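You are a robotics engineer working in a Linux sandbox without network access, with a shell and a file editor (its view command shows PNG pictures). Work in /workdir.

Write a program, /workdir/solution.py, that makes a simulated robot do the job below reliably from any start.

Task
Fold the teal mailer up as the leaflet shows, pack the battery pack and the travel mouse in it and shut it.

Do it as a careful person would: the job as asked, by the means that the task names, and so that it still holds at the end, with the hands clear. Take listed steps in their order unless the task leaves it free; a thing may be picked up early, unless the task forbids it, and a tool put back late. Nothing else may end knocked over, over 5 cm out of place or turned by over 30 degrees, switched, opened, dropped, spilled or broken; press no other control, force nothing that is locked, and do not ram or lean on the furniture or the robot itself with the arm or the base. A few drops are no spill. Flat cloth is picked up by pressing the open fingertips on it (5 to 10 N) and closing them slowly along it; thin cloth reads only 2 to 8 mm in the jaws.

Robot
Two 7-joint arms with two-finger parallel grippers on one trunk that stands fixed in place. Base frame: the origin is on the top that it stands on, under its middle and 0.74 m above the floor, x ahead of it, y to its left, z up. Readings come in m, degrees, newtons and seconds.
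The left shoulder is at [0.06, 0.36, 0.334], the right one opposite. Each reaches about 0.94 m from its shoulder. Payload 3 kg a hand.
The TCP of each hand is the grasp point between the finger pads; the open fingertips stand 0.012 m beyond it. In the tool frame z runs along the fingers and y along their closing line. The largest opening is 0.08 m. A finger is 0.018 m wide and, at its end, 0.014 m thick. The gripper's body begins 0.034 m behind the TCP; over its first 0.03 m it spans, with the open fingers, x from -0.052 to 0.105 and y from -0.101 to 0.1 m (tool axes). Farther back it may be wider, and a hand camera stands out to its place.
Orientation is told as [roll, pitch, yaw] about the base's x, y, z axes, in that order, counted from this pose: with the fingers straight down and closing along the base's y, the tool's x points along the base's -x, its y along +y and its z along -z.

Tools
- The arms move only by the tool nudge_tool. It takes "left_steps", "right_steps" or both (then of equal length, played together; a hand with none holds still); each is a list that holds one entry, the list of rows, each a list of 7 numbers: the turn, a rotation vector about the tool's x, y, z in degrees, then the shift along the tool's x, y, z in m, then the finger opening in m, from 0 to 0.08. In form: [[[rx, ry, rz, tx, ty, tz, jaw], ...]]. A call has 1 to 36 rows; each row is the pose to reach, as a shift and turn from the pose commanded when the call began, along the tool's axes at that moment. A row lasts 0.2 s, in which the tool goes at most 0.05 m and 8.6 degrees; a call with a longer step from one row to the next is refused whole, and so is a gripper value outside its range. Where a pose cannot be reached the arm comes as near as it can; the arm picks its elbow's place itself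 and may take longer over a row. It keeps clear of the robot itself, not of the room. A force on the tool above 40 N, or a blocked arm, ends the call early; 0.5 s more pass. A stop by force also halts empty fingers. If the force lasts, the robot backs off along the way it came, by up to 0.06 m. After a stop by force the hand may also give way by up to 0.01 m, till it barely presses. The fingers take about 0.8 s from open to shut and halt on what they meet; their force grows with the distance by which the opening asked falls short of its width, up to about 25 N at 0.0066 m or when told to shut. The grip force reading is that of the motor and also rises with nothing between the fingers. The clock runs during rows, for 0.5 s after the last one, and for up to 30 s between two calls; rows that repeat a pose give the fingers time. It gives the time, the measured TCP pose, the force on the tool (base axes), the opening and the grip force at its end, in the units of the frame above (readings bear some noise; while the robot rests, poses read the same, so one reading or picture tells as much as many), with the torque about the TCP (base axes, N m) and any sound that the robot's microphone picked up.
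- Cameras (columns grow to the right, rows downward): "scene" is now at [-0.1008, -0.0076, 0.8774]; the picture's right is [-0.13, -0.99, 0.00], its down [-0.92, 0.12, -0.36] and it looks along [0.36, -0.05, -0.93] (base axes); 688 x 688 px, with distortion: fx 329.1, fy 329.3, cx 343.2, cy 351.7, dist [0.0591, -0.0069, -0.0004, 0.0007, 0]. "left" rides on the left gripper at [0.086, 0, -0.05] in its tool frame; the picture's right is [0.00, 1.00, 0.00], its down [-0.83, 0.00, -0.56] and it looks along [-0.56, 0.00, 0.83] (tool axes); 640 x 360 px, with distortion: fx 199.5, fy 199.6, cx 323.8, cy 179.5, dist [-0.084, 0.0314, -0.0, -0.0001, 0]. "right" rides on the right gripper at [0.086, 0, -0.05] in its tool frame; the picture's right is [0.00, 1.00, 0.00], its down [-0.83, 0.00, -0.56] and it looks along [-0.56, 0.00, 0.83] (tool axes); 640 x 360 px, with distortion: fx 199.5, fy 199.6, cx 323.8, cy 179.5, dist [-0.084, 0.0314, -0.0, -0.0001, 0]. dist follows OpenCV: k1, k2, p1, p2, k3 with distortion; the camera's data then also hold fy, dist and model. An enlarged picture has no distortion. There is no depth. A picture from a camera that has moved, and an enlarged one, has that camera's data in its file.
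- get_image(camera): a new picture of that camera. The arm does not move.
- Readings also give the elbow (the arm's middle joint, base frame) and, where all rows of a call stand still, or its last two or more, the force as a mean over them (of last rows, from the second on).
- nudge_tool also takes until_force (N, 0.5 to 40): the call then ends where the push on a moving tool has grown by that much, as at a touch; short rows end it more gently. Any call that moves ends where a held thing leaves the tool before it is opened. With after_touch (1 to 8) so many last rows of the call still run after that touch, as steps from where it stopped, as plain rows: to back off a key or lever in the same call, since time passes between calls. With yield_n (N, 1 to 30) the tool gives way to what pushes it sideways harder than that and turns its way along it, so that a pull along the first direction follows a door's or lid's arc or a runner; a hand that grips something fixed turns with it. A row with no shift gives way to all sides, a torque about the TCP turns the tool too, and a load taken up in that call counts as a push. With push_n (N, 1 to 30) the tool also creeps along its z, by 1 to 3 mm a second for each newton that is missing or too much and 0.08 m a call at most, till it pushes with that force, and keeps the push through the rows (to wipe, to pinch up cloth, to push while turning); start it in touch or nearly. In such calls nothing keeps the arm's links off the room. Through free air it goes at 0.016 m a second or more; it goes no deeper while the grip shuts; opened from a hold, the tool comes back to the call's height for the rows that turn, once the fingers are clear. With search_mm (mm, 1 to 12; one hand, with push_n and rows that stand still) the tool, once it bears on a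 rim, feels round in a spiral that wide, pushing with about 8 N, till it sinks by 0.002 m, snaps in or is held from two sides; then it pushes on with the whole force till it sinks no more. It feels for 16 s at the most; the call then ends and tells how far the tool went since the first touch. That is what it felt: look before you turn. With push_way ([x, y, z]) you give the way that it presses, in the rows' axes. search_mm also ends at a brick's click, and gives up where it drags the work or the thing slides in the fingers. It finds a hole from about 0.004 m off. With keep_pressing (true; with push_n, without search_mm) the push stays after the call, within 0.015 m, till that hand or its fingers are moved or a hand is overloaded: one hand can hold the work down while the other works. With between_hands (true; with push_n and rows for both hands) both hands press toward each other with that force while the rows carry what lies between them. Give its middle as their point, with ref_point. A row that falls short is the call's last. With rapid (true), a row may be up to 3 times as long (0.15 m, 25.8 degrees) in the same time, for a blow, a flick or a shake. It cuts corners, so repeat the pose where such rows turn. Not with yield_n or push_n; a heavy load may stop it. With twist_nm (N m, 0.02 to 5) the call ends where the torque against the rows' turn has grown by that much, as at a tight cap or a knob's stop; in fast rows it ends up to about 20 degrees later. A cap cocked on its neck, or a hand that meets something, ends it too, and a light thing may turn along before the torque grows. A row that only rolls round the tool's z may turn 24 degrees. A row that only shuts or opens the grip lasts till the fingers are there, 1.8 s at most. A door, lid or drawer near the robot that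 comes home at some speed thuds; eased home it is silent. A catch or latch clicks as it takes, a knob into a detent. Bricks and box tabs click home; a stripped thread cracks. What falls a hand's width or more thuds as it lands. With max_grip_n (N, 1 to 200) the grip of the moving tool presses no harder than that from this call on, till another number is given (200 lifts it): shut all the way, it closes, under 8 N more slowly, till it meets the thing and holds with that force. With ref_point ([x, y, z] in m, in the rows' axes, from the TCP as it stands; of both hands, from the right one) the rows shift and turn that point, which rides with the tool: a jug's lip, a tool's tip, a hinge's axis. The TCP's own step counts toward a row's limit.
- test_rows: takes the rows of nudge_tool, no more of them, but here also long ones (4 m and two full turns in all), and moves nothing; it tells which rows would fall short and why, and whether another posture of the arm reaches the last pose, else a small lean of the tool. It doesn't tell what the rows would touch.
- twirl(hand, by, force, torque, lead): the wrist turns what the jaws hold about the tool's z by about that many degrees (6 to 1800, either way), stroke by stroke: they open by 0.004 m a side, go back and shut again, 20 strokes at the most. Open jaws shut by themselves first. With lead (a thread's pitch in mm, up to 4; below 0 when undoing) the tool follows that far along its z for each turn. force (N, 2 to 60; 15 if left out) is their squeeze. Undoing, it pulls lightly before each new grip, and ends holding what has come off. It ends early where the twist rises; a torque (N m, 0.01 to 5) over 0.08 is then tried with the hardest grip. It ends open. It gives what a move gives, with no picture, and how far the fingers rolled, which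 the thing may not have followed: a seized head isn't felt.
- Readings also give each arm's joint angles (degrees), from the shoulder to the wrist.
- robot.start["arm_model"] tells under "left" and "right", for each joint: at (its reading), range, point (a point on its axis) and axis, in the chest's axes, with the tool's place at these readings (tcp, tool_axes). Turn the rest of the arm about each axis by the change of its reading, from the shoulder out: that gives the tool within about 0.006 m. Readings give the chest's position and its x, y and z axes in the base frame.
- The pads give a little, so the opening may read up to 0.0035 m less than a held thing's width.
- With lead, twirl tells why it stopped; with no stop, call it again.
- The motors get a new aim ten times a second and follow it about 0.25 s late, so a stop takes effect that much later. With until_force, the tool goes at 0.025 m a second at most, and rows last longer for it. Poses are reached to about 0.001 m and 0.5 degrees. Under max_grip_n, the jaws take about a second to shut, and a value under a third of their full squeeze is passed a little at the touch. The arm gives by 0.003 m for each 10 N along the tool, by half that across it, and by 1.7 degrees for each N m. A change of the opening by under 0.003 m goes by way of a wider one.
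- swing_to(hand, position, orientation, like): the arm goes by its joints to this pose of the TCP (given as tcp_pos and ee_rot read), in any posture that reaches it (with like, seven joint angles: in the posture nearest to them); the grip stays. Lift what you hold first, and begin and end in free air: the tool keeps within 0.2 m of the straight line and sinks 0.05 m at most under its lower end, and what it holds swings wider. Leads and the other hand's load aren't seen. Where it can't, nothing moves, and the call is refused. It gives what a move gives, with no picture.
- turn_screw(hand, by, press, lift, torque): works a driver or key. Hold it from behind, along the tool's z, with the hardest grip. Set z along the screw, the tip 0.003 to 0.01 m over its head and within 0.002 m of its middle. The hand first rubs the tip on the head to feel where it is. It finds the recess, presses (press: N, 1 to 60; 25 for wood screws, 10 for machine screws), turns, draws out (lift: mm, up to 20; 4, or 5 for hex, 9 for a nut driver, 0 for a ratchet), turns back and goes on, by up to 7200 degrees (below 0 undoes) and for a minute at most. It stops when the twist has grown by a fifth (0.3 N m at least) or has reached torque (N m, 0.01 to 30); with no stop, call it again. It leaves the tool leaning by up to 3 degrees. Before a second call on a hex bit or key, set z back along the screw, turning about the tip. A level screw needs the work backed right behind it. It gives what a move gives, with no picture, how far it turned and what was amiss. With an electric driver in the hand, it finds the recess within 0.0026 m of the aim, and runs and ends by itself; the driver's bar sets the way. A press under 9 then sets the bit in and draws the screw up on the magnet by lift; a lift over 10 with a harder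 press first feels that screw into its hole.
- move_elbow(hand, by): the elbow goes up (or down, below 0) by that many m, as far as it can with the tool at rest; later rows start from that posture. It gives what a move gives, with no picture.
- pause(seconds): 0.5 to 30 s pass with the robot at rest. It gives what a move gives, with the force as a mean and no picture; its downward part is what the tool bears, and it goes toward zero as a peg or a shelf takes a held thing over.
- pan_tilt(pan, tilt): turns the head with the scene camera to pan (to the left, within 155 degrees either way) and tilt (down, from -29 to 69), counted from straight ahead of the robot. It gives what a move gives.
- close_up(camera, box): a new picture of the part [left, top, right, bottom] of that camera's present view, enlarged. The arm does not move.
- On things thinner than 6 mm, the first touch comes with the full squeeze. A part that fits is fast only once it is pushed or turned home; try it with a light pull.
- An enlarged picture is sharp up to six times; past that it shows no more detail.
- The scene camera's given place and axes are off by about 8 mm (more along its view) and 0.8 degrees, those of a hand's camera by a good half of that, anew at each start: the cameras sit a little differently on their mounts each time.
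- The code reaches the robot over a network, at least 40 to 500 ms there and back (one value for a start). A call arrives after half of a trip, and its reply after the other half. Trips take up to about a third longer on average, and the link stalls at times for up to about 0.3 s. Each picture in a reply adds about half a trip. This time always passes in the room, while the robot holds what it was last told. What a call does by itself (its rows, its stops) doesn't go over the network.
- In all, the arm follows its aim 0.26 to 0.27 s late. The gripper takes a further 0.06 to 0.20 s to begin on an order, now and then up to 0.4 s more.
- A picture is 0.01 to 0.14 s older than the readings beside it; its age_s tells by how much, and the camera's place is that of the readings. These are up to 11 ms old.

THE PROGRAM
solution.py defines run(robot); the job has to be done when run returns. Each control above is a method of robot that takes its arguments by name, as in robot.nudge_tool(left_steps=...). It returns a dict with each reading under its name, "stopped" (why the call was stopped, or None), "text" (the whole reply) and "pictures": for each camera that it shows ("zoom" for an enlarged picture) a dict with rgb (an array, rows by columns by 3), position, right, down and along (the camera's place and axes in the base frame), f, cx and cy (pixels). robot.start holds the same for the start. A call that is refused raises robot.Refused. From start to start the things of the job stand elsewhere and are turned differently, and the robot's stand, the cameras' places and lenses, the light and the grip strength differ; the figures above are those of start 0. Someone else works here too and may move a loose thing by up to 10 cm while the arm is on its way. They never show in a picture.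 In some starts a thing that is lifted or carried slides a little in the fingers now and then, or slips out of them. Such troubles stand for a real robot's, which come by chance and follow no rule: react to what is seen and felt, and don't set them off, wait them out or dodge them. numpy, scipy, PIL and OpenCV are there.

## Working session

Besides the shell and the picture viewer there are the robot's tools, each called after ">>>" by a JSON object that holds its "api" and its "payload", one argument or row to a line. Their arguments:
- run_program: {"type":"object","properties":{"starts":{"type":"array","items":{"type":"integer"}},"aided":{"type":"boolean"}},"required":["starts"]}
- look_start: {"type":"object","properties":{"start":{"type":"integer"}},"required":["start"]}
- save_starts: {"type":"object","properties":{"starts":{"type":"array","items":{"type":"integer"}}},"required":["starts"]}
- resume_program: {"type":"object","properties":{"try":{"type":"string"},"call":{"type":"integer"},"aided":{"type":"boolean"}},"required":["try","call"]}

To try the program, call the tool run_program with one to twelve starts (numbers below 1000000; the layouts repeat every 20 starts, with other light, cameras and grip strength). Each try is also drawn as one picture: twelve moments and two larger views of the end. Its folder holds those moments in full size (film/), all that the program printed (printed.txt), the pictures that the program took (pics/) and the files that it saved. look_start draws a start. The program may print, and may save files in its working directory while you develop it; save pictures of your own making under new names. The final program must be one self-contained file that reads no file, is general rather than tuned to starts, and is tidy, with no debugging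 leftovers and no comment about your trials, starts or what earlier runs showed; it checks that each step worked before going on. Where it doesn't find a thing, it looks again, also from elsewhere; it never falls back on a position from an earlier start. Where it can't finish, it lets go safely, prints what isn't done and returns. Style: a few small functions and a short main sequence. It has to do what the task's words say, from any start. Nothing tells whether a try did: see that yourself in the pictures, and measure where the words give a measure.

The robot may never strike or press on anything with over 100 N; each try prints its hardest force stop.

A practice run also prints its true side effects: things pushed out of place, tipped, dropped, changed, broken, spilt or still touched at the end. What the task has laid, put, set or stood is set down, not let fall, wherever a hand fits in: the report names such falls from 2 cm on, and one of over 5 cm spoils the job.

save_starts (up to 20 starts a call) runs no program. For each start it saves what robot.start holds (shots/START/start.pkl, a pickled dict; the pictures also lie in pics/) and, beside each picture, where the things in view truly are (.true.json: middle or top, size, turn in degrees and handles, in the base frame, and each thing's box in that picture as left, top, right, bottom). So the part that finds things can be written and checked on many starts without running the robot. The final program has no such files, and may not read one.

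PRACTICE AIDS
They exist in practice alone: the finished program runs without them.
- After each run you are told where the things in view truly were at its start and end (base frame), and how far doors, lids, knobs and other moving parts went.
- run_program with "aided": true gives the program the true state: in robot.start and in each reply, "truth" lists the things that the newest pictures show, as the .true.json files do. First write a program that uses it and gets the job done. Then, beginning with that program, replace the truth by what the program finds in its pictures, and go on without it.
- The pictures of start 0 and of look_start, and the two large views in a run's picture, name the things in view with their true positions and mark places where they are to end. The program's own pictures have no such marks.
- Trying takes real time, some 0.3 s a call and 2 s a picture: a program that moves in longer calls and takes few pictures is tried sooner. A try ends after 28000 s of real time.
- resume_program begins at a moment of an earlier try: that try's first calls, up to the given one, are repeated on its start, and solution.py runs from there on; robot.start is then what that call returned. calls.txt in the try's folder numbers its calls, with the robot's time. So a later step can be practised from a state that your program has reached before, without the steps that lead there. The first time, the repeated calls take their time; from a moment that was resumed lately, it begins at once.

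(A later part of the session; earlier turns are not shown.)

```bash
cd /workdir; ls runs | tail -8; cat dev/base.py
```

```text
053_start7
054_start7
055_start0
055_start7
056_start0
056_start20
057_start0
057_start20
import cv2
import numpy as np
from scipy.spatial.transform import Rotation

X, Y, Z = np.eye(3)
MM = 0.001
HANDS = ("left", "right")
SHOULDER = {"left": np.array([0.06, 0.36, 0.334]), "right": np.array([0.06, -0.36, 0.334])}
FINGERS_DOWN = np.diag([-1.0, 1.0, -1.0])
TIP = 12.3 * MM          # fingertips beyond the TCP
HALF_WIDE = 9 * MM       # half a finger's width
FINGER = 14 * MM         # a finger's thickness
WIDE_OPEN = 0.08
GIVE = np.array([0.15, 0.15, 0.3]) * MM    # how far the arm gives per newton, in tool axes


class Trouble(Exception):
    """A step did not work out."""


def sin(deg):
    return np.sin(np.radians(deg))


def cos(deg):
    return np.cos(np.radians(deg))


def unit(v):
    return np.asarray(v, float) / np.linalg.norm(v)


def turn(axis, deg):
    return Rotation.from_rotvec(unit(axis) * np.radians(deg)).as_matrix()


def heading(v):
    return np.degrees(np.arctan2(v[1], v[0]))


def wrap(deg, middle=0.0):
    return (deg - middle + 180) % 360 - 180 + middle


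def other(hand):
    return "left" if hand == "right" else "right"


def axes(wrist, camera):
    """Tool axes with the wrist that way from the fingers and the camera on that side."""
    z = -unit(wrist)
    x = unit(camera - z * (z @ camera))
    return np.column_stack([x, np.cross(z, x), z])


def leaning(R, *leans):
    """Tool axes R tipped, in turn, towards each level direction by its angle."""
    for way, deg in leans:
        R = turn(np.cross(Z, way), deg) @ R
    return R


def placed(point, R, spot=(0, 0, TIP)):
    """The tool pose that puts a spot of the hand (tool axes) at a point."""
    return point - R @ np.asarray(spot, float), R


def standing(point, R, jaw=0.0):
    """The tool pose with the fingertips over a point and their lowest corner at its height."""
    rise = abs(R[2, 0]) * HALF_WIDE + abs(R[2, 1]) * (jaw / 2 + FINGER)
    return placed(point + Z * rise, R)


def shifted(pose, by):
    return (pose[0] + by, *pose[1:])


class Frame:
    """A place on the table with a heading; points in it are given in mm."""

    def __init__(self, origin, yaw):
        self.origin = np.array([origin[0], origin[1], 0.0])
        self.yaw = yaw
        self.R = turn(Z, yaw)
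        self.x, self.y = self.R[:, 0], self.R[:, 1]

    def at(self, x, y, z=0.0):
        return self.origin + self.R @ np.array([x, y, z]) * MM

    def local(self, point):
        return (point - self.origin) @ self.R / MM

    def side(self, hand):
        """Which way along x that hand's arm lies."""
        return np.sign(self.x[1] * SHOULDER[hand][1])


class Rig:
    """The robot, moved by poses in the base frame: (position, axes) or (position, axes, jaw)."""

    def __init__(self, robot):
        self.robot = robot
        self.now = robot.start
        self.told = {}
        self.jaw = {h: float(np.clip(self.gap(h), 0, WIDE_OPEN)) for h in HANDS}
        self.settle(*HANDS)

    def pose(self, hand):
        R = Rotation.from_euler("xyz", self.now[hand + "_ee_rot"], degrees=True).as_matrix()
        return np.array(self.now[hand + "_tcp_pos"]), R @ FINGERS_DOWN

    def force(self, hand):
        return np.array(self.now[hand + "_contact_force"])

    def gap(self, hand):
        return self.now[hand + "_finger_gap"]

    def settle(self, *hands):
        for hand in hands:
            self.told[hand] = self.pose(hand)

    def aim(self, hand):
        """The commanded pose; after a push it is worked out from how far the arm has given."""
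        p, R = self.pose(hand)
        return self.told.get(hand) or (p - R @ (GIVE * (R.T @ self.force(hand))), R)

    def rows(self, hand, way, step, spin):
        (p, R), jaw, rows = self.aim(hand), self.jaw[hand], []
        for pose in way:
            q, Q = pose[:2]
            jaw = pose[2] if len(pose) > 2 else jaw
            twist = Rotation.from_matrix(R.T @ Q).as_rotvec()
            need = max(np.linalg.norm(q - p) / step, np.degrees(np.linalg.norm(twist)) / spin)
            count = max(1, int(np.ceil(need - 1e-6)))
            for part in np.arange(1, count + 1) / count:
                rows.append((p + (q - p) * part, R @ Rotation.from_rotvec(twist * part).as_matrix(), jaw))
            p, R = q, Q
        return rows

    def move(self, ways, step=0.03, spin=8.0, push_way=None, **options):
        """Lead each hand through its poses; tells whether they got through without a stop."""
        paths = {hand: self.rows(hand, way, step, spin) for hand, way in ways.items()}
        length = max(map(len, paths.values()))
        for first in range(0, length, 36):
            call, ends = dict(options), {}
            for hand, path in paths.items():
                p, R = self.aim(hand)
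                part = [path[min(i, len(path) - 1)] for i in range(first, min(first + 36, length))]
                call[hand + "_steps"] = [[[*Rotation.from_matrix(R.T @ Q).as_rotvec(degrees=True).tolist(),
                                           *(R.T @ (q - p)).tolist(), float(jaw)] for q, Q, jaw in part]]
                ends[hand] = part[-1]
                if push_way is not None:
                    call["push_way"] = (R.T @ push_way).tolist()
            self.now = self.robot.nudge_tool(**call)
            for hand, (q, Q, self.jaw[hand]) in ends.items():
                if "push_n" in options:
                    self.told.pop(hand, None)
                elif hand in self.told:
                    self.told[hand] = q, Q
                elif np.linalg.norm(self.force(hand)) < 2.5:
                    self.settle(hand)
            if self.now["stopped"]:
                self.settle(*self.told)
                return False
        return True

    def go(self, hand, *way, **options):
        return self.move({hand: way}, **options)

    def grip(self, hand, jaw, **options):
        return self.go(hand, (*self.aim(hand), jaw), **options)

    def push(self, hand, way, newtons, seconds=1.4, **options):
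        return self.go(hand, *[self.aim(hand)] * round(seconds / 0.2), push_way=way, push_n=newtons, **options)

    def feel(self, hand):
        """The force on a resting hand, as a mean over a second."""
        self.wait(1.0)
        return self.force(hand)

    def wait(self, seconds):
        self.now = self.robot.pause(seconds=seconds)

    def swing(self, hand, pose, like=None):
        p, R = pose[:2]
        rpy = Rotation.from_matrix(R @ FINGERS_DOWN).as_euler("xyz", degrees=True)
        if like is None:
            bearing = heading(p - SHOULDER[hand])
            mirror = np.sign(SHOULDER[hand][1])
            like = [-mirror * bearing, 20, 0, 150, 0, 20, wrap(mirror * (heading(-R[:, 0]) - bearing), -45)]
        self.now = self.robot.swing_to(hand=hand, position=p.tolist(), orientation=rpy.tolist(),
                                       like=[float(q) for q in like])
        self.settle(hand)
        if self.now["stopped"]:
            self.settle(*self.told)
```

```bash
cd /workdir; cat dev/steps.py; cat dev/aid.py; cat dev/r.py
```

```text
# The mailer's measures in mm: x along its length, y towards the lid, from the middle of its floor.
CARD = 3.0
HALF_DEEP = 54.0         # front and back wall creases
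WALL = 58.3              # height of the front wall
EAR_CREASE, EAR = 87.5, 50.3
SIDE_CREASE, OUTER, WALL_TOP, INNER, TAB = 90.7, 59.3, 6.5, 57.8, 3.0
LID_END = 217.0          # from the back wall's crease to the end of the tuck
TOE = (-HALF_WIDE, 0, TIP)   # the edge of the shut fingertips that faces away from the camera
HOVER = 0.10
PIVOT = (0.37, 0.0)
WORK = {"left": Frame((0.37, 0.07), -125), "right": Frame((0.37, -0.07), -55)}


def landing(pose):
    """The way straight down to just above a pose, slowing as it gets near."""
    return [shifted(pose, Z * height * MM) for height in (70, 48, 33, 23, 16, 11, 7, 4)]


def bring(rig, poses):
    """Take hands from wherever they are to just above their poses."""
    for hand, pose in poses.items():
        rig.swing(hand, shifted(pose, Z * HOVER + Y * np.sign(SHOULDER[hand][1]) * 0.04 * (len(poses) - 1)))
    rig.move({hand: [shifted(pose, Z * HOVER), *landing(pose)] for hand, pose in poses.items()})


def withdraw(rig, *hands, height=0.16):
    rig.move({h: [shifted(rig.pose(h), Z * 0.02), shifted(rig.pose(h), Z * max(0.02, height - rig.pose(h)[0][2]))]
              for h in hands})


def stand_by(rig, *hands):
    for hand in hands:
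        side = np.sign(SHOULDER[hand][1])
        rig.swing(hand, (np.array([0.42, 0.36 * side, 0.24]), axes(Z, turn(Z, 45 * side) @ X)))


def hold_down(rig, hand, newtons=25, draw=np.zeros(3)):
    """Bear down on what is just below, draw it aside if asked, and stay pressing."""
    rig.push(hand, -Z, 8, 1.2)
    rig.go(hand, *[shifted(rig.aim(hand), draw * min(1, row / 4)) for row in range(7)],
           push_way=-Z, push_n=newtons, keep_pressing=True)


def on_flap(crease, out, angle, reach):
    """The point of a flap's outer face that far from its crease, with the flap raised by that angle."""
    along, outward = out * cos(angle) + Z * sin(angle), out * sin(angle) - Z * cos(angle)
    return crease + (Z * CARD / 2 + along * reach + outward * CARD / 2) * MM


class Flap:
    """A short flap that lies flat, and where the shut fingertips go, by its angle, to fold it."""

    def __init__(self, crease, out, length, aside):
        self.crease, self.out, self.length, self.aside = crease, out, length, aside

    def at_edge(self, at, gap=0.0):
        R = leaning(axes(Z, self.out), (self.aside, np.interp(at, [4, 9], [0, 16])),
                    (self.out, np.interp(at, [8, 20], [0, 12])))
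        return (*placed(on_flap(self.crease, self.out, at, self.length + gap), R, TOE), 0.0)

    def under(self, at, lowest=4.6, aside=8, lean=12):
        back = np.interp(at, [90, 140], [12, lean])
        R = leaning(axes(Z, self.out), (self.aside, np.interp(at, [20, 50], [0, aside])), (self.out, back))
        edge = on_flap(self.crease, self.out, at, self.length)
        overlap = min(np.interp(at, [25, 50], [7, 11]), edge[2] / MM - lowest) * MM
        toe = edge - (Z * cos(back) + self.out * sin(back)) * overlap
        if at >= 90 - back:
            toe = on_flap(self.crease, self.out, at, self.length - 11)
        return (*placed(toe, R, TOE), 0.0)


def lift_from_table(rig, hand, flap, push):
    """Raise a flap's edge by friction till its crease takes a set, then get the fingertips under it."""
    rig.go(hand, shifted(flap.at_edge(0, 6), Z * 0.8 * MM), shifted(flap.at_edge(0, 2), Z * 0.2 * MM), step=0.0012)
    rig.push(hand, -flap.out, push)
    trace('push', rig, hand)
    slip = (rig.aim(hand)[0] - flap.at_edge(0)[0]) * (1, 1, 0)
    angles = (0, 0, 1, 2, 3, *np.arange(4, 9.5, 0.5), 10.5, 12, 14, 16, 18, *range(20, 45, 3))
    rig.go(hand, *[shifted(flap.at_edge(at, -min(at / 15, 0.6)), slip) for at in angles], push_way=-flap.out, push_n=push)
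    trace('lifted', rig, hand)
    before = shifted(flap.under(10), flap.out * 0.008)
    rig.go(hand, shifted(rig.pose(hand), flap.out * 0.022), shifted(before, Z * 0.008), shifted(before, Z * 0.003), before, step=0.008)
    return rig.go(hand, *[flap.under(at) for at in (10, 15, 20, 25, 30)], until_force=14)


def lift_overhang(rig, hand, flap):
    """Raise a flap whose edge sticks out beyond the table."""
    start = flap.under(0, -7)
    rig.go(hand, shifted(start, flap.out * 0.008), shifted(start, flap.out * 0.003), step=0.003)
    rig.push(hand, -flap.out, 5, 1.6)
    trace('push', rig, hand)
    slip = rig.aim(hand)[0] - start[0]
    rig.go(hand, *[shifted(flap.under(at, -7), slip) for at in range(2, 22, 2)], push_way=-flap.out, push_n=5)
    trace('lifted', rig, hand)


def fold_front_wall(rig, box):
    worker, holder = "left", "right"
    s = box.side(worker)
    flap = Flap(box.at(28 * s, -HALF_DEEP), -box.y, WALL, -s * box.x)
    way = [shifted(flap.under(at, aside=-8, lean=25), s * box.x * np.interp(at, [70, 125], [0, 32]) * MM)
           for at in np.linspace(36, 151, 19)]
    rest = standing(box.at(36 * s, 28, CARD), leaning(axes(Z, box.y), (-s * box.x, 8), (box.y, 12)))
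    bring(rig, {holder: (*rest, 0.0), worker: flap.at_edge(0, 6)})
    hold_down(rig, holder)
    if lift_from_table(rig, worker, flap, 12):
        rig.go(worker, *way)
        trace('folded', rig, worker); peek(rig, worker)
        rig.wait(25)
        rig.go(worker, *way[-3:2:-2])
    withdraw(rig, worker, holder)


def take(rig, hand, pose):
    """Grip a wall from above."""
    rig.swing(hand, shifted(pose, Z * HOVER))
    rig.go(hand, (*shifted(pose, Z * 0.05), 0.04), pose, step=0.016)
    rig.grip(hand, 0.0)
    trace('grip', rig, hand)


def carry(rig, hand, grasp, box, stops):
    """Grip the mailer by a wall and take it through a list of places."""
    take(rig, hand, grasp(box))
    rig.go(hand, *[shifted(grasp(place), Z * 0.012) for place in [box, *stops]], step=0.015)
    rig.go(hand, grasp(stops[-1]), step=0.004)
    trace('down', rig, hand)


def by_front_wall(camera):
    return lambda box: (box.at(25 * camera, -HALF_DEEP - 2, 42), axes(Z, camera * box.x))


def round_to(box, goal, way):
    """Places that turn the mailer that way round, clear of the robot's mast."""
    spin = (way * (goal.yaw - box.yaw)) % 360
    return [Frame(PIVOT, box.yaw + way * a) for a in np.linspace(0, spin, 30)] + [goal]


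def let_go(rig, hand, jaw=0.03):
    rig.grip(hand, jaw)
    withdraw(rig, hand)


def fold_front_ear(rig, box, hand):
    """Sweep the standing ear round with the fingertips low down, so that the wall doesn't tip."""
    s = box.side(hand)

    def toe(at, z=16):
        along, outward = s * box.x * cos(at) + box.y * sin(at), s * box.x * sin(at) - box.y * cos(at)
        R = leaning(axes(Z, outward), (outward, np.interp(at, [20, 100], [-3, 12])))
        point = box.at(s * EAR_CREASE, -HALF_DEEP - 1.5, z + 2) + (along * 34 + outward * CARD / 2) * MM
        return (*placed(point, R, TOE), 0.0)

    before = -box.y * 0.028
    rig.swing(hand, shifted(toe(0, 120), before))
    rig.go(hand, shifted(toe(0, 40), before), step=0.016)
    rig.go(hand, shifted(toe(0), before), *[toe(at) for at in np.linspace(0, 165, 29)], step=0.008)
    trace('peg', rig, hand)
    peek(rig, hand)
    rig.go(hand, *[toe(at) for at in np.linspace(155, 75, 11)], toe(75, 90))


def fold_ears(rig, box, hand):
    holder, s = other(hand), box.side(hand)
    press_floor(rig, box, holder, 142, 26, WIDE_OPEN)
    trace('hold', rig, holder)
    fold_front_ear(rig, box, hand)
    flap = Flap(box.at(EAR_CREASE * s, 76), s * box.x, EAR, box.y)
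    beside = shifted(flap.under(0), flap.out * 0.008)
    rig.go(hand, shifted(beside, Z * 0.09), *landing(beside))
    lift_overhang(rig, hand, flap)
    way = [flap.under(at) for at in np.linspace(32, 162, 20)]
    rig.go(hand, *way)
    peek(rig, hand)
    rig.go(hand, *way[-3:6:-2])
    withdraw(rig, hand)


def scoop_path(crease, out, length, camera):
    """Where the open hand goes, by the angle of a long flap whose edge lies on its farther pad."""
    upright = axes(Z, camera)
    far = np.sign(upright[:, 1] @ out)

    def pose(at, depth=0.0, jaw=0.07, aside=0.0, final=0.0):
        back = np.interp(length * np.radians(at), [0, 8, 28, length * 0.9, length * 1.57], [3, 8, 30, 30, final])
        R = leaning(upright, (camera, aside), (out, back))
        point = on_flap(crease, out, at, length) + Z * 1.2 * MM
        return (*placed(point, R, (0, far * jaw / 2, TIP - depth * MM)), jaw)
    return pose


def scoop_edge(rig, hand, path, out, length):
    """Lower the pad beside the flap's edge, press it on and raise the edge by friction."""
    if not rig.go(hand, shifted(path(0), out * 0.008 - Z * 0.002), step=0.0015, until_force=3):
        rig.go(hand, shifted(rig.aim(hand), Z * 0.6 * MM))
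    trace('low', rig, hand)
    rig.push(hand, -out, 5, 2.4)
    trace('push', rig, hand)
    slip = rig.aim(hand)[0] - path(0)[0]
    angles = np.degrees(np.linspace(2, 28, 12) / length)
    rig.go(hand, *[shifted(path(at), slip) for at in angles], push_way=-out, push_n=5)
    trace('lifted', rig, hand)
    return angles[-1]


def crease_side_flap(rig, box, hand):
    """While the other hand holds the mailer by a wall, get under the long side flap and bend it up once."""
    holder, s = other(hand), box.side(hand)
    out, length = s * box.x, OUTER + WALL_TOP + INNER

    def toe(at):
        R = leaning(axes(Z, -out), (out, np.interp(at, [50, 95], [45, 35])))
        return (*placed(on_flap(box.at(s * SIDE_CREASE, -6), out, at, length - 12), R, (HALF_WIDE, 0, TIP)), 0.0)

    held, before = rig.aim(holder), shifted(toe(8), out * 0.035)
    rig.swing(hand, shifted(before, Z * HOVER))
    rig.go(hand, *landing(before)[:5], before)
    rig.go(holder, shifted(held, Z * 0.04), step=0.012)
    rig.go(hand, toe(8), step=0.01)
    peek(rig, hand)
    rig.go(holder, shifted(held, Z * 0.004), held, step=0.006)
    rig.push(holder, -Z, 10, keep_pressing=True)
    peek(rig, hand)
    rig.go(hand, *[toe(at) for at in np.linspace(10, 91, 21)])
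    trace('up', rig, hand); peek(rig, hand)
    rig.go(hand, *[toe(at) for at in np.linspace(85, 35, 7)], shifted(toe(35), out * 0.03), shifted(toe(35), out * 0.03 + Z * 0.09))
    peek(rig, hand)


def press_floor(rig, box, hand, x, y, jaw):
    """Hold the blank down with open fingers."""
    bring(rig, {hand: (*placed(box.at(x * box.side(hand), y, CARD), axes(Z, box.y)), jaw)})
    hold_down(rig, hand)


def on_top(box, hand, x, y, z, camera, forward, outward):
    """The pose that stands one finger on an upright edge, the rest of the hand well out of the way."""
    s = box.side(hand)
    R = leaning(axes(Z, camera * box.y), (-box.y, forward), (s * box.x, outward))
    inner = -np.sign(R[:, 1] @ box.x * s)
    return (*placed(box.at(s * x, y, z), R, (-camera * HALF_WIDE, inner * (WIDE_OPEN + FINGER) / 2, TIP)), WIDE_OPEN)


def raise_back_wall(rig, box, hand):
    """Scoop the lid up by its far edge, and hand the back wall over to the other hand, which pins its ear."""
    holder, s = other(hand), box.side(hand)
    path = scoop_path(box.at(-15 * s, HALF_DEEP), box.y, LID_END, s * box.x)
    press_floor(rig, box, holder, 187, -8, 0.036)
    bring(rig, {hand: shifted(path(0), box.y * 0.008)})
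    begun = scoop_edge(rig, hand, path, box.y, LID_END)
    rig.go(hand, *[path(at, np.interp(at, [10, 20, 60, 90], [3, 9, 12, 24])) for at in np.linspace(begun + 3, 95, 28)])
    trace('raised', rig, hand)
    rig.go(hand, *[path(95, 24, 0.07 - 0.062 * part, 35 * part) for part in np.linspace(0.1, 1, 10)])
    rig.grip(hand, 0.0)
    rig.push(hand, -Z, 7, keep_pressing=True)
    trace('pressed', rig, hand); peek(rig, holder)
    rest = on_top(box, holder, EAR_CREASE, 33, 58, 1, 15, 12)
    rig.go(holder, shifted(rig.pose(holder), Z * 0.01), shifted(rig.pose(holder), Z * 0.07), step=0.016)
    rig.go(holder, shifted(rest, Z * 0.016 - box.y * 0.015), shifted(rest, Z * 0.008), shifted(rest, Z * 0.004), step=0.012)
    hold_down(rig, holder, 14, s * box.x * 0.005)
    trace('ear2', rig, holder); peek(rig, holder)
    rig.grip(hand, 0.07)
    rig.push(holder, -Z, 20, 1.0, keep_pressing=True)
    trace('ear3', rig, holder); peek(rig, holder)
    held = rig.aim(hand)
    rig.go(hand, shifted(held, box.y * 0.035), shifted(held, box.y * 0.11 - Z * 0.012), shifted(held, box.y * 0.05), step=0.012)
    withdraw(rig, hand, height=0.27)


def roll_side_wall(rig, box, hand):
    s = box.side(hand)
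    out, y, R = s * box.x, -10, axes(Z, -box.y)
    length = OUTER + WALL_TOP + INNER
    inward = -np.sign(R[:, 1] @ out)

    def inner_finger(point, jaw, across, lean=0.0):
        return (*placed(point, leaning(R, (out, lean)), (0, inward * (jaw / 2 + across), TIP)), jaw)

    def rising(at):
        return inner_finger(on_flap(box.at(s * SIDE_CREASE, y), out, at, length - 14), 0.0, FINGER, np.interp(at, [40, 75], [20, 0]))

    def rolling(at):
        top = box.at(s * np.interp(at, [0, 90], [SIDE_CREASE, SIDE_CREASE - WALL_TOP]), y, OUTER)
        point = on_flap(top, out, 90 + at, np.interp(at, [0, 90, 130], [51, 50, 42]))
        if at <= 90:
            return inner_finger(point, np.interp(at, [40, 90], [0, 0.06]), np.interp(at, [70, 90], [FINGER, 5 * MM]))
        outer_pad = np.interp(at, [90, 105, 120, 135], [104, 98, 94, 92])
        return inner_finger(point, (outer_pad - s * box.local(point)[0]) * MM, 0)

    start = shifted(rising(22), out * 0.03)
    rig.swing(hand, shifted(start, Z * HOVER))
    rig.go(hand, shifted(start, Z * 0.06), start, step=0.016)
    rig.go(hand, *[rising(at) for at in np.linspace(22, 90, 18)], step=0.01)
    trace('90', rig, hand); peek(rig, hand)
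    rig.go(hand, *[rolling(at) for at in np.linspace(5, 90, 18)])
    trace('over', rig, hand); peek(rig, hand)
    if not rig.go(hand, *[rolling(at) for at in np.linspace(95, 145, 11)]):
        rig.go(hand, rolling(145))
    trace('145', rig, hand); peek(rig, hand)


def by_side_wall(hand, y=-10, z=42):
    return lambda box: (box.at(box.side(hand) * EAR_CREASE, y, z), axes(Z, -box.y))


def pinch_side_wall(rig, box, hand):
    """Pinch the double wall together; leaning the hand outward lifts the tabs over the floor."""
    out = box.side(hand) * box.x
    middle, upright = by_side_wall(hand, z=41)(box)

    def pinch(jaw, lean):
        R = leaning(upright, (out, lean))
        return (*placed(middle + out * 0.005, R, (0, np.sign(R[:, 1] @ out) * max(jaw, 0.011) / 2, 0)), jaw)

    for lean in (10, 12, 14, 14):
        for way in ([pinch(0.024, 0)] * 4, [pinch(0.018, lean / 2), pinch(0.012, lean), *[pinch(0.0, lean)] * 5]):
            if not rig.go(hand, *way, step=0.003, spin=2.5):
                rig.go(hand, *way[-2:])
            trace('jaw', rig, hand); peek(rig, hand)
        rig.go(hand, *[pinch(0.0, 0)] * 3, spin=3)
        trace('sq', rig, hand); peek(rig, hand)
        if rig.gap(hand) < 0.0115:
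            return
    raise Trouble("an inner wall did not come down against its outer wall")


def seat_tabs(rig, hand):
    """With the fingers loose round the double wall, press on its top with the palm till the tabs are home."""
    p, R = rig.aim(hand)
    rig.go(hand, (p, R, 0.013), (p, R), (p - Z * 0.004, R), step=0.002)
    trace('loose', rig, hand); peek(rig, hand)
    rig.push(hand, -Z, 10, 2.0)
    trace('palm', rig, hand); peek(rig, hand)
    rig.push(hand, -Z, 25, 1.6)
    trace('palm', rig, hand); peek(rig, hand)


def hold_wall_top(rig, box, hand):
    """Go from gripping the finished wall to bearing down on it with one finger."""
    rest = on_top(box, hand, EAR_CREASE, -15, OUTER + CARD, -1, 3, 6)
    rig.go(hand, (*rig.pose(hand), 0.03), (*shifted(rig.pose(hand), Z * 0.055), 0.05), step=0.012)
    rig.go(hand, shifted(rest, Z * 0.02), shifted(rest, Z * 0.01), shifted(rest, Z * 0.005), step=0.012)
    hold_down(rig, hand, 22)
    trace('top', rig, hand); peek(rig, hand)


def leave_sideways(rig, box, hand):
    """Take a hand off the end of the mailer without hooking the lid's wing."""
    here, out = shifted(rig.pose(hand), Z * 0.018), box.side(hand) * box.x
    rig.go(hand, shifted(here, out * 0.004), shifted(here, out * 0.06), shifted(here, Z * 0.10 + out * 0.09), step=0.016)

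# ---------------------------------------------------------------- dev overlay
import pickle
from PIL import Image
np.set_printoptions(precision=4,suppress=True,linewidth=200)
def trace(tag,rig,h):
    l=rig.now; d=(np.array(l[h+'_tcp_pos'])-rig.aim(h)[0])*1000
    print(f"{tag} t={l['time_s']:.0f} {h[0]} p{l[h+'_tcp_pos']} d{d.round(1)} F{l[h+'_contact_force']} g{l[h+'_finger_gap']} q{np.round(l[h+'_joint angles']).astype(int)}")
_mv=Rig.move
def _move(self,ways,*a,**k):
    ok=_mv(self,ways,*a,**k)
    if not ok and 'as much as was asked' not in self.now['stopped']: print('STOP',self.now['time_s'],self.now['stopped'][:150])
    extra=[s for s in self.now['text'].split('\n') if s and not s.startswith(('left_','right_','time_s','chest','head pan','left joints','right joints','stopped','stops so far'))]
    if extra: print('TXT',self.now['time_s'],self.now.get('heard'),' | '.join(extra)[:200])
    return ok
Rig.move=_move
_sw=Rig.swing
def _swing(self,hand,*a,**k):
    _sw(self,hand,*a,**k)
    if self.now['stopped']: print('SWINGSTOP',self.now['time_s'],hand,self.now['stopped'][:120])
Rig.swing=_swing
def angles(r):
    return {t['name'][12:]:t['now'] for t in r.get('truth',[]) if 'now' in t and 'mailer' in t['name']}
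def short(k): return ''.join(w[0] for w in k.split()).upper() if ' ' in k else k
def ang(r):
    m=[t for t in r.get('truth',[]) if t['name']=='teal mailer']
    return ' '.join(f"{short(k)}={v:.0f}" for k,v in sorted(angles(r).items()) if abs(v)>1.5)+(f"  @{m[0]['centre']} {m[0]['yaw']} tilt{m[0]['tilt']}" if m else '')
NP=[0]
def peek(rig,cam='scene',box=None,name=None):
    r=rig.robot.close_up(camera=cam,box=box) if box else rig.robot.get_image(camera=cam)
    p=list(r['pictures'].values())[0]; NP[0]+=1; name=name or 'p%02d'%NP[0]
    Image.fromarray(p['rgb']).save(name+'.png'); pickle.dump(dict(p,truth=r.get('truth'),reply={k:v for k,v in rig.now.items() if k not in('pictures','truth','text')}),open(name+'.pkl','wb'))
    print(' ',name,cam[0],ang(r)); return r
PARTS={'left inner wall':(-.1854,0),'right inner wall':(.1854,0),'left outer wall':(-.1203,0),'right outer wall':(.1203,0),'back wall':(0,.0835)}
def true_box(r):
    T={t['name'][12:]:t for t in r['truth'] if 'teal mailer' in t['name']}; m=T['']; A=[(0,0)];B=[m['centre'][:2]]
    for k,v in PARTS.items():
        if k in T and abs(T[k]['now'])<2 and T[k]['centre'][2]<.004: A.append(v);B.append(T[k]['centre'][:2])
    A=np.array(A)@[1,1j];B=np.array(B)@[1,1j]
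    if len(A)<3: return Frame(m['centre'],m['yaw'])
    w=np.sum((B-B.mean())*np.conj(A-A.mean()));w/=abs(w);c=B.mean()-w*A.mean()
    return Frame([c.real,c.imag],np.degrees(np.angle(w)))
def aside(rig):
    for h,s in(('left',1),('right',-1)): rig.swing(h,(np.array([.42,.33*s,.2]),FINGERS_DOWN))
def look(rig): return true_box(peek(rig))
def run(robot):
    rig=Rig(robot)
    stand_by(rig,*HANDS); box=look(rig)
    fold_front_wall(rig,box); stand_by(rig,'left'); r=peek(rig); box=true_box(r)
    if angles(r).get('front wall',0)<80: return
    carry(rig,'right',by_front_wall(-1),box,round_to(box,WORK['right'],-1)); let_go(rig,'right'); stand_by(rig,'right'); box=look(rig)
    fold_ears(rig,box,'right'); withdraw(rig,'left'); stand_by(rig,*HANDS); box=look(rig)
    carry(rig,'right',by_front_wall(1),box,[WORK['left']]); let_go(rig,'right'); box=look(rig)
    fold_ears(rig,box,'left')
    withdraw(rig,'right'); stand_by(rig,'left'); box=look(rig)
    take(rig,'right',by_front_wall(1)(box))
    crease_side_flap(rig,box,'left'); let_go(rig,'right'); box=look(rig)
    raise_back_wall(rig,box,'left'); box=look(rig)
    roll_side_wall(rig,box,'left'); box=look(rig)
    pinch_side_wall(rig,box,'left'); leave_sideways(rig,box,'right'); box=look(rig); seat_tabs(rig,'left')
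    if angles(peek(rig,'left')).get('left wall top',0)<80: return
    stand_by(rig,'right'); box=look(rig)
    rig.go('left',(*shifted(rig.pose('left'),Z*.008),.03)); rig.go('left',by_side_wall('left')(box),step=.012); rig.grip('left',0.0); trace('grip',rig,'left')
    rig.go('left',*[shifted(by_side_wall('left')(p),Z*.012) for p in (box,WORK['right'])],step=.015)
    rig.go('left',by_side_wall('left')(WORK['right']),step=.004); box=look(rig)
    crease_side_flap(rig,box,'right'); box=look(rig)
    hold_wall_top(rig,box,'left'); box=look(rig)
    roll_side_wall(rig,box,'right'); box=look(rig); pinch_side_wall(rig,box,'right'); seat_tabs(rig,'right')
    rig.go('right',(*shifted(rig.pose('right'),Z*.008),.03),shifted(rig.pose('right'),Z*.07),step=.012)
    peek(rig)
```

```bash
cd /workdir; cut -c1-200 runs/057_start20/printed.txt | sed -n '38,120p'
```

```text
pressed t=315 l p[0.379, 0.0357, 0.1926] d[ 0.1 -0.1  0.2] F[0.4, -1.0, 0.8] g0.0 q[  39    0   -3  143   50   49 -127]
  p17 r FW=88 LBE=88 LFE=88 LOW=41 RBE=88 RFE=87  @[0.364, 0.073, 0.002] -125.0 tilt0
ear2 t=325 r p[0.3203, -0.0575, 0.0248] d[-0.6  0.3  4.9] F[1.0, 2.1, 17.4] g0.0793 q[ 66  23 -22 146 -94   5  -3]
  p18 r FW=88 LBE=88 LFE=88 LOW=41 RBE=88 RFE=87  @[0.364, 0.073, 0.002] -125.0 tilt0
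ear3 t=330 r p[0.3203, -0.0576, 0.0246] d[-0.7  0.3  5.7] F[1.1, 2.3, 20.3] g0.0796 q[ 66  23 -22 146 -94   5  -3]
  p19 r FW=88 LBE=88 LFE=88 LOW=41 RBE=88 RFE=87  @[0.364, 0.073, 0.002] -125.0 tilt0
  p20 s FW=88 LBE=88 LFE=88 RBE=88 RFE=87  @[0.364, 0.073, 0.002] -125.0 tilt0
90 t=347 l p[0.4164, 0.166, 0.1239] d[ 0.1 -0.1  0.5] F[-0.5, 0.2, 0.7] g0.0 q[  6   1  22 155  -1  24  -5]
  p21 l LBE=88 LFE=89 LIW=4 LOW=86 LWT=4 RBE=88 RFE=87  @[0.364, 0.073, 0.002] -125.0 tilt0
over t=352 l p[0.3946, 0.1365, 0.0755] d[-0.6  0.8  0.9] F[-0.6, 0.2, 1.0] g0.0605 q[ 11  10  20 155 -13  16   9]
  p22 l FW=87 LBE=88 LFE=90 LIW=10 LOW=90 LWT=80 RBE=88 RFE=87  @[0.364, 0.073, 0.002] -125.0 tilt0
145 t=356 l p[0.3983, 0.1421, 0.0401] d[-0.4  1.2  0.5] F[-1.5, -0.8, 1.6] g0.0335 q[ 16  18  12 153 -22  10  14]
  p23 l FW=87 LBE=88 LFE=90 LIW=44 LOW=90 LWT=99 RBE=88 RFE=87  @[0.364, 0.073, 0.002] -125.0 tilt0
  p24 s FW=87 LBE=88 LFE=90 LIW=45 LOW=90 LWT=99 RBE=88 RFE=87  @[0.363, 0.073, 0.002] -125.0 tilt0
STOP 360.1 stopped in row 5 (left hand): the held thing left the tool; the commanded pose is now the measured one
jaw t=361 l p[0.3999, 0.1452, 0.0417] d[-0.4  0.1  0.7] F[-0.1, -0.1, 2.3] g0.0241 q[ 15  17  13 153 -21  10  13]
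  p25 l FW=87 LBE=88 LFE=90 LIW=55 LOW=90 LWT=99 RBE=88 RFE=87  @[0.363, 0.073, 0.002] -125.0 tilt0
jaw t=365 l p[0.4041, 0.1511, 0.043] d[0.1 0.5 1. ] F[0.6, -1.5, 2.8] g0.0137 q[ -9  20  33 153  -6  12  -6]
  p26 l FW=87 LBE=88 LFE=89 LIW=95 LOW=89 LWT=76 RBE=88 RFE=87 RIW=2 ROW=-3  @[0.363, 0.073, 0.003] -125.0 tilt1
sq t=368 l p[0.4043, 0.151, 0.0428] d[0.4 0.5 1.8] F[-1.5, 0.7, 6.7] g0.0091 q[ 14  17  13 153 -20  11  12]
  p27 l FW=86 LBE=88 LFE=90 LIW=106 LOW=90 LWT=74 RBE=88 RFE=87  @[0.363, 0.073, 0.002] -125.0 tilt0
  p28 s FW=86 LBE=88 LFE=90 LIW=106 LOW=90 LWT=74 RBE=88 RFE=87  @[0.363, 0.073, 0.002] -124.0 tilt0
loose t=375 l p[0.4042, 0.1508, 0.0366] d[ 0.3  0.3 -0.4] F[0.9, -0.3, 1.5] g0.0129 q[ 15  18  12 153 -21  10  12]
  p29 l FW=86 LBE=88 LFE=89 LIW=101 LOW=90 LWT=78 RBE=88 RFE=87  @[0.364, 0.073, 0.002] -124.0 tilt0
TXT 378.6 click, click heard: click, click
palm t=379 l p[0.4043, 0.1502, 0.0285] d[-0.1  0.1  2.4] F[-0.7, 0.9, 8.1] g0.0129 q[ 17  20  10 152 -23   8  14]
  p30 l FW=86 LBE=88 LFE=90 LIW=95 LOW=90 LWT=84 RBE=88 RFE=87  @[0.364, 0.073, 0.002] -124.0 tilt0
palm t=382 l p[0.4043, 0.1499, 0.0274] d[-0.9  0.5  7.7] F[-5.7, 3.0, 25.6] g0.0129 q[ 18  20   9 152 -23   8  14]
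  p31 l FW=86 LBE=88 LFE=90 LIW=89 LOW=90 LWT=91 RBE=88 RFE=87  @[0.364, 0.073, 0.002] -124.0 tilt0
  p32 l FW=86 LBE=88 LFE=90 LIW=89 LOW=90 LWT=91 RBE=88 RFE=87  @[0.364, 0.072, 0.002] -124.0 tilt0
  p33 s FW=86 LBE=88 LFE=90 LIW=89 LOW=90 LWT=91 RBE=88 RFE=87  @[0.364, 0.072, 0.002] -124.0 tilt0
grip t=392 l p[0.4057, 0.1504, 0.0419] d[ 0.4  0.4 -0.1] F[0.4, 0.4, 0.7] g0.0092 q[ 15  17  12 153 -21  11  12]
  p34 s FW=86 LBE=88 LFE=90 LIW=90 LOW=90 LWT=90 RBE=88 RFE=87  @[0.369, -0.071, 0.002] -55.0 tilt0
  p35 r FW=86 LFE=89 LIW=90 LOW=90 LWT=90 RBE=88 RFE=87  @[0.37, -0.071, 0.041] -55.0 tilt0
  p36 r FW=86 LFE=90 LIW=90 LOW=90 LWT=90 RBE=88 RFE=87 RIW=3 ROW=7 RWT=4  @[0.369, -0.071, 0.002] -55.0 tilt0
up t=420 r p[0.4242, -0.1616, 0.1182] d[-0.7 -1.3  0.4] F[-0.1, -0.4, -0.5] g0.0 q[-26  12  44 145  38  45  41]
  p37 r FW=86 LBE=88 LFE=90 LIW=90 LOW=90 LWT=91 RBE=88 RFE=89 RIW=7 ROW=84 RWT=7  @[0.37, -0.072, 0.002] -55.0 tilt1
  p38 r FW=86 LBE=88 LFE=89 LIW=90 LOW=90 LWT=91 RFE=87 ROW=41  @[0.37, -0.072, 0.002] -55.0 tilt0
  p39 s FW=86 LBE=88 LFE=89 LIW=90 LOW=90 LWT=91 RFE=87 ROW=41  @[0.37, -0.072, 0.002] -55.0 tilt0
top t=434 l p[0.2881, 0.0338, 0.0672] d[-0.9  1.   7.3] F[-3.1, 4.1, 24.1] g0.0798 q[ 59  12  -8 159 -24   1 111]
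  p40 l FW=86 LBE=88 LFE=91 LIW=90 LOW=91 LWT=89 RFE=87 ROW=41  @[0.37, -0.072, 0.002] -55.0 tilt0
  p41 s FW=86 LBE=88 LFE=91 LIW=90 LOW=91 LWT=89 RFE=87 ROW=41  @[0.37, -0.072, 0.002] -55.0 tilt0
90 t=446 r p[0.4231, -0.1643, 0.1229] d[ 0.4  0.4 -0.5] F[-0.3, -1.8, 0.0] g0.0 q[  7   2  21 154  -2  24  -5]
  p42 r FW=86 LBE=88 LFE=91 LIW=90 LOW=91 LWT=89 RBE=88 RFE=89 RIW=3 ROW=87 RWT=4  @[0.371, -0.073, 0.002] -55.0 tilt0
over t=452 r p[0.4021, -0.1336, 0.0746] d[ 0.6  0.8 -0. ] F[-0.1, 0.0, 1.3] g0.0603 q[ 12  12  19 153 -12  16   7]
  p43 r FW=86 LBE=88 LFE=91 LIW=90 LOW=90 LWT=89 RBE=88 RFE=89 RIW=10 ROW=90 RWT=81  @[0.371, -0.073, 0.002] -55.0 tilt0
STOP 455.8 stopped in row 11 (right hand): the held thing left the tool; the commanded pose is now the measured one
145 t=457 r p[0.4066, -0.1399, 0.0413] d[ 1.5 -0.4  1.7] F[2.1, -1.5, 1.9] g0.0332 q[ 16  18  12 152 -20  11  12]
  p44 r FW=86 LBE=88 LFE=91 LIW=90 LOW=90 LWT=89 RBE=88 RFE=92 RIW=45 ROW=90 RWT=98  @[0.371, -0.073, 0.002] -55.0 tilt0
  p45 s FW=86 LBE=88 LFE=91 LIW=90 LOW=90 LWT=89 RBE=88 RFE=92 RIW=45 ROW=90 RWT=98  @[0.371, -0.073, 0.002] -55.0 tilt0
STOP 460.1 stopped in row 4 (right hand): the held thing left the tool; the commanded pose is now the measured one
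jaw t=462 r p[0.4091, -0.1449, 0.041] d[ 0.1 -0.2  0. ] F[-1.5, 1.1, 0.9] g0.0244 q[ 15  18  13 152 -20  11  11]
  p46 r FW=86 LBE=88 LFE=91 LIW=90 LOW=91 LWT=89 RBE=88 RFE=90 RIW=58 ROW=90 RWT=99  @[0.37, -0.073, 0.002] -55.0 tilt0
jaw t=466 r p[0.413, -0.1501, 0.0432] d[ 0.2 -0.   1.2] F[-2.3, 1.8, 3.8] g0.0131 q[ -6  20  31 152  -6  12  -6]
  p47 r FW=86 LBE=88 LFE=91 LIW=90 LOW=90 LWT=89 RBE=88 RFE=89 RIW=99 ROW=89 RWT=74  @[0.371, -0.073, 0.002] -55.0 tilt0
sq t=469 r p[0.4136, -0.1511, 0.0429] d[ 0.9 -1.1  1.9] F[1.8, -0.9, 4.3] g0.0093 q[ 14  18  12 152 -19  11  10]
  p48 r FW=86 LBE=88 LFE=91 LIW=90 LOW=90 LWT=89 RBE=88 RFE=90 RIW=108 ROW=90 RWT=73  @[0.371, -0.074, 0.002] -55.0 tilt0
loose t=472 r p[0.4125, -0.1502, 0.0366] d[-0.2 -0.2 -0.4] F[-0.6, 0.2, 0.5] g0.013 q[ 16  19  11 152 -20  10  11]
  p49 r FW=86 LBE=88 LFE=91 LIW=90 LOW=90 LWT=89 RBE=88 RFE=90 RIW=109 ROW=90 RWT=70  @[0.371, -0.074, 0.002] -55.0 tilt0
palm t=475 r p[0.4129, -0.15, 0.03] d[-0.5 -0.3  2.6] F[-3.3, -1.8, 8.7] g0.013 q[ 17  20   9 151 -21   9  12]
  p50 r FW=86 LBE=88 LFE=91 LIW=90 LOW=90 LWT=90 RBE=88 RFE=90 RIW=108 ROW=90 RWT=70  @[0.371, -0.074, 0.002] -55.0 tilt0
palm t=479 r p[0.4133, -0.1499, 0.0298] d[-1.4 -0.7  7.9] F[-8.9, -4.5, 26.1] g0.013 q[ 17  20   9 151 -21   8  12]
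  p51 r FW=86 LBE=88 LFE=91 LIW=90 LOW=90 LWT=90 RBE=88 RFE=90 RIW=108 ROW=90 RWT=70  @[0.371, -0.074, 0.002] -55.0 tilt0
  p52 s FW=86 LBE=88 LFE=91 LIW=90 LOW=90 LWT=90 RBE=88 RFE=90 RIW=108 ROW=90 RWT=70  @[0.371, -0.074, 0.002] -55.0 tilt0
```

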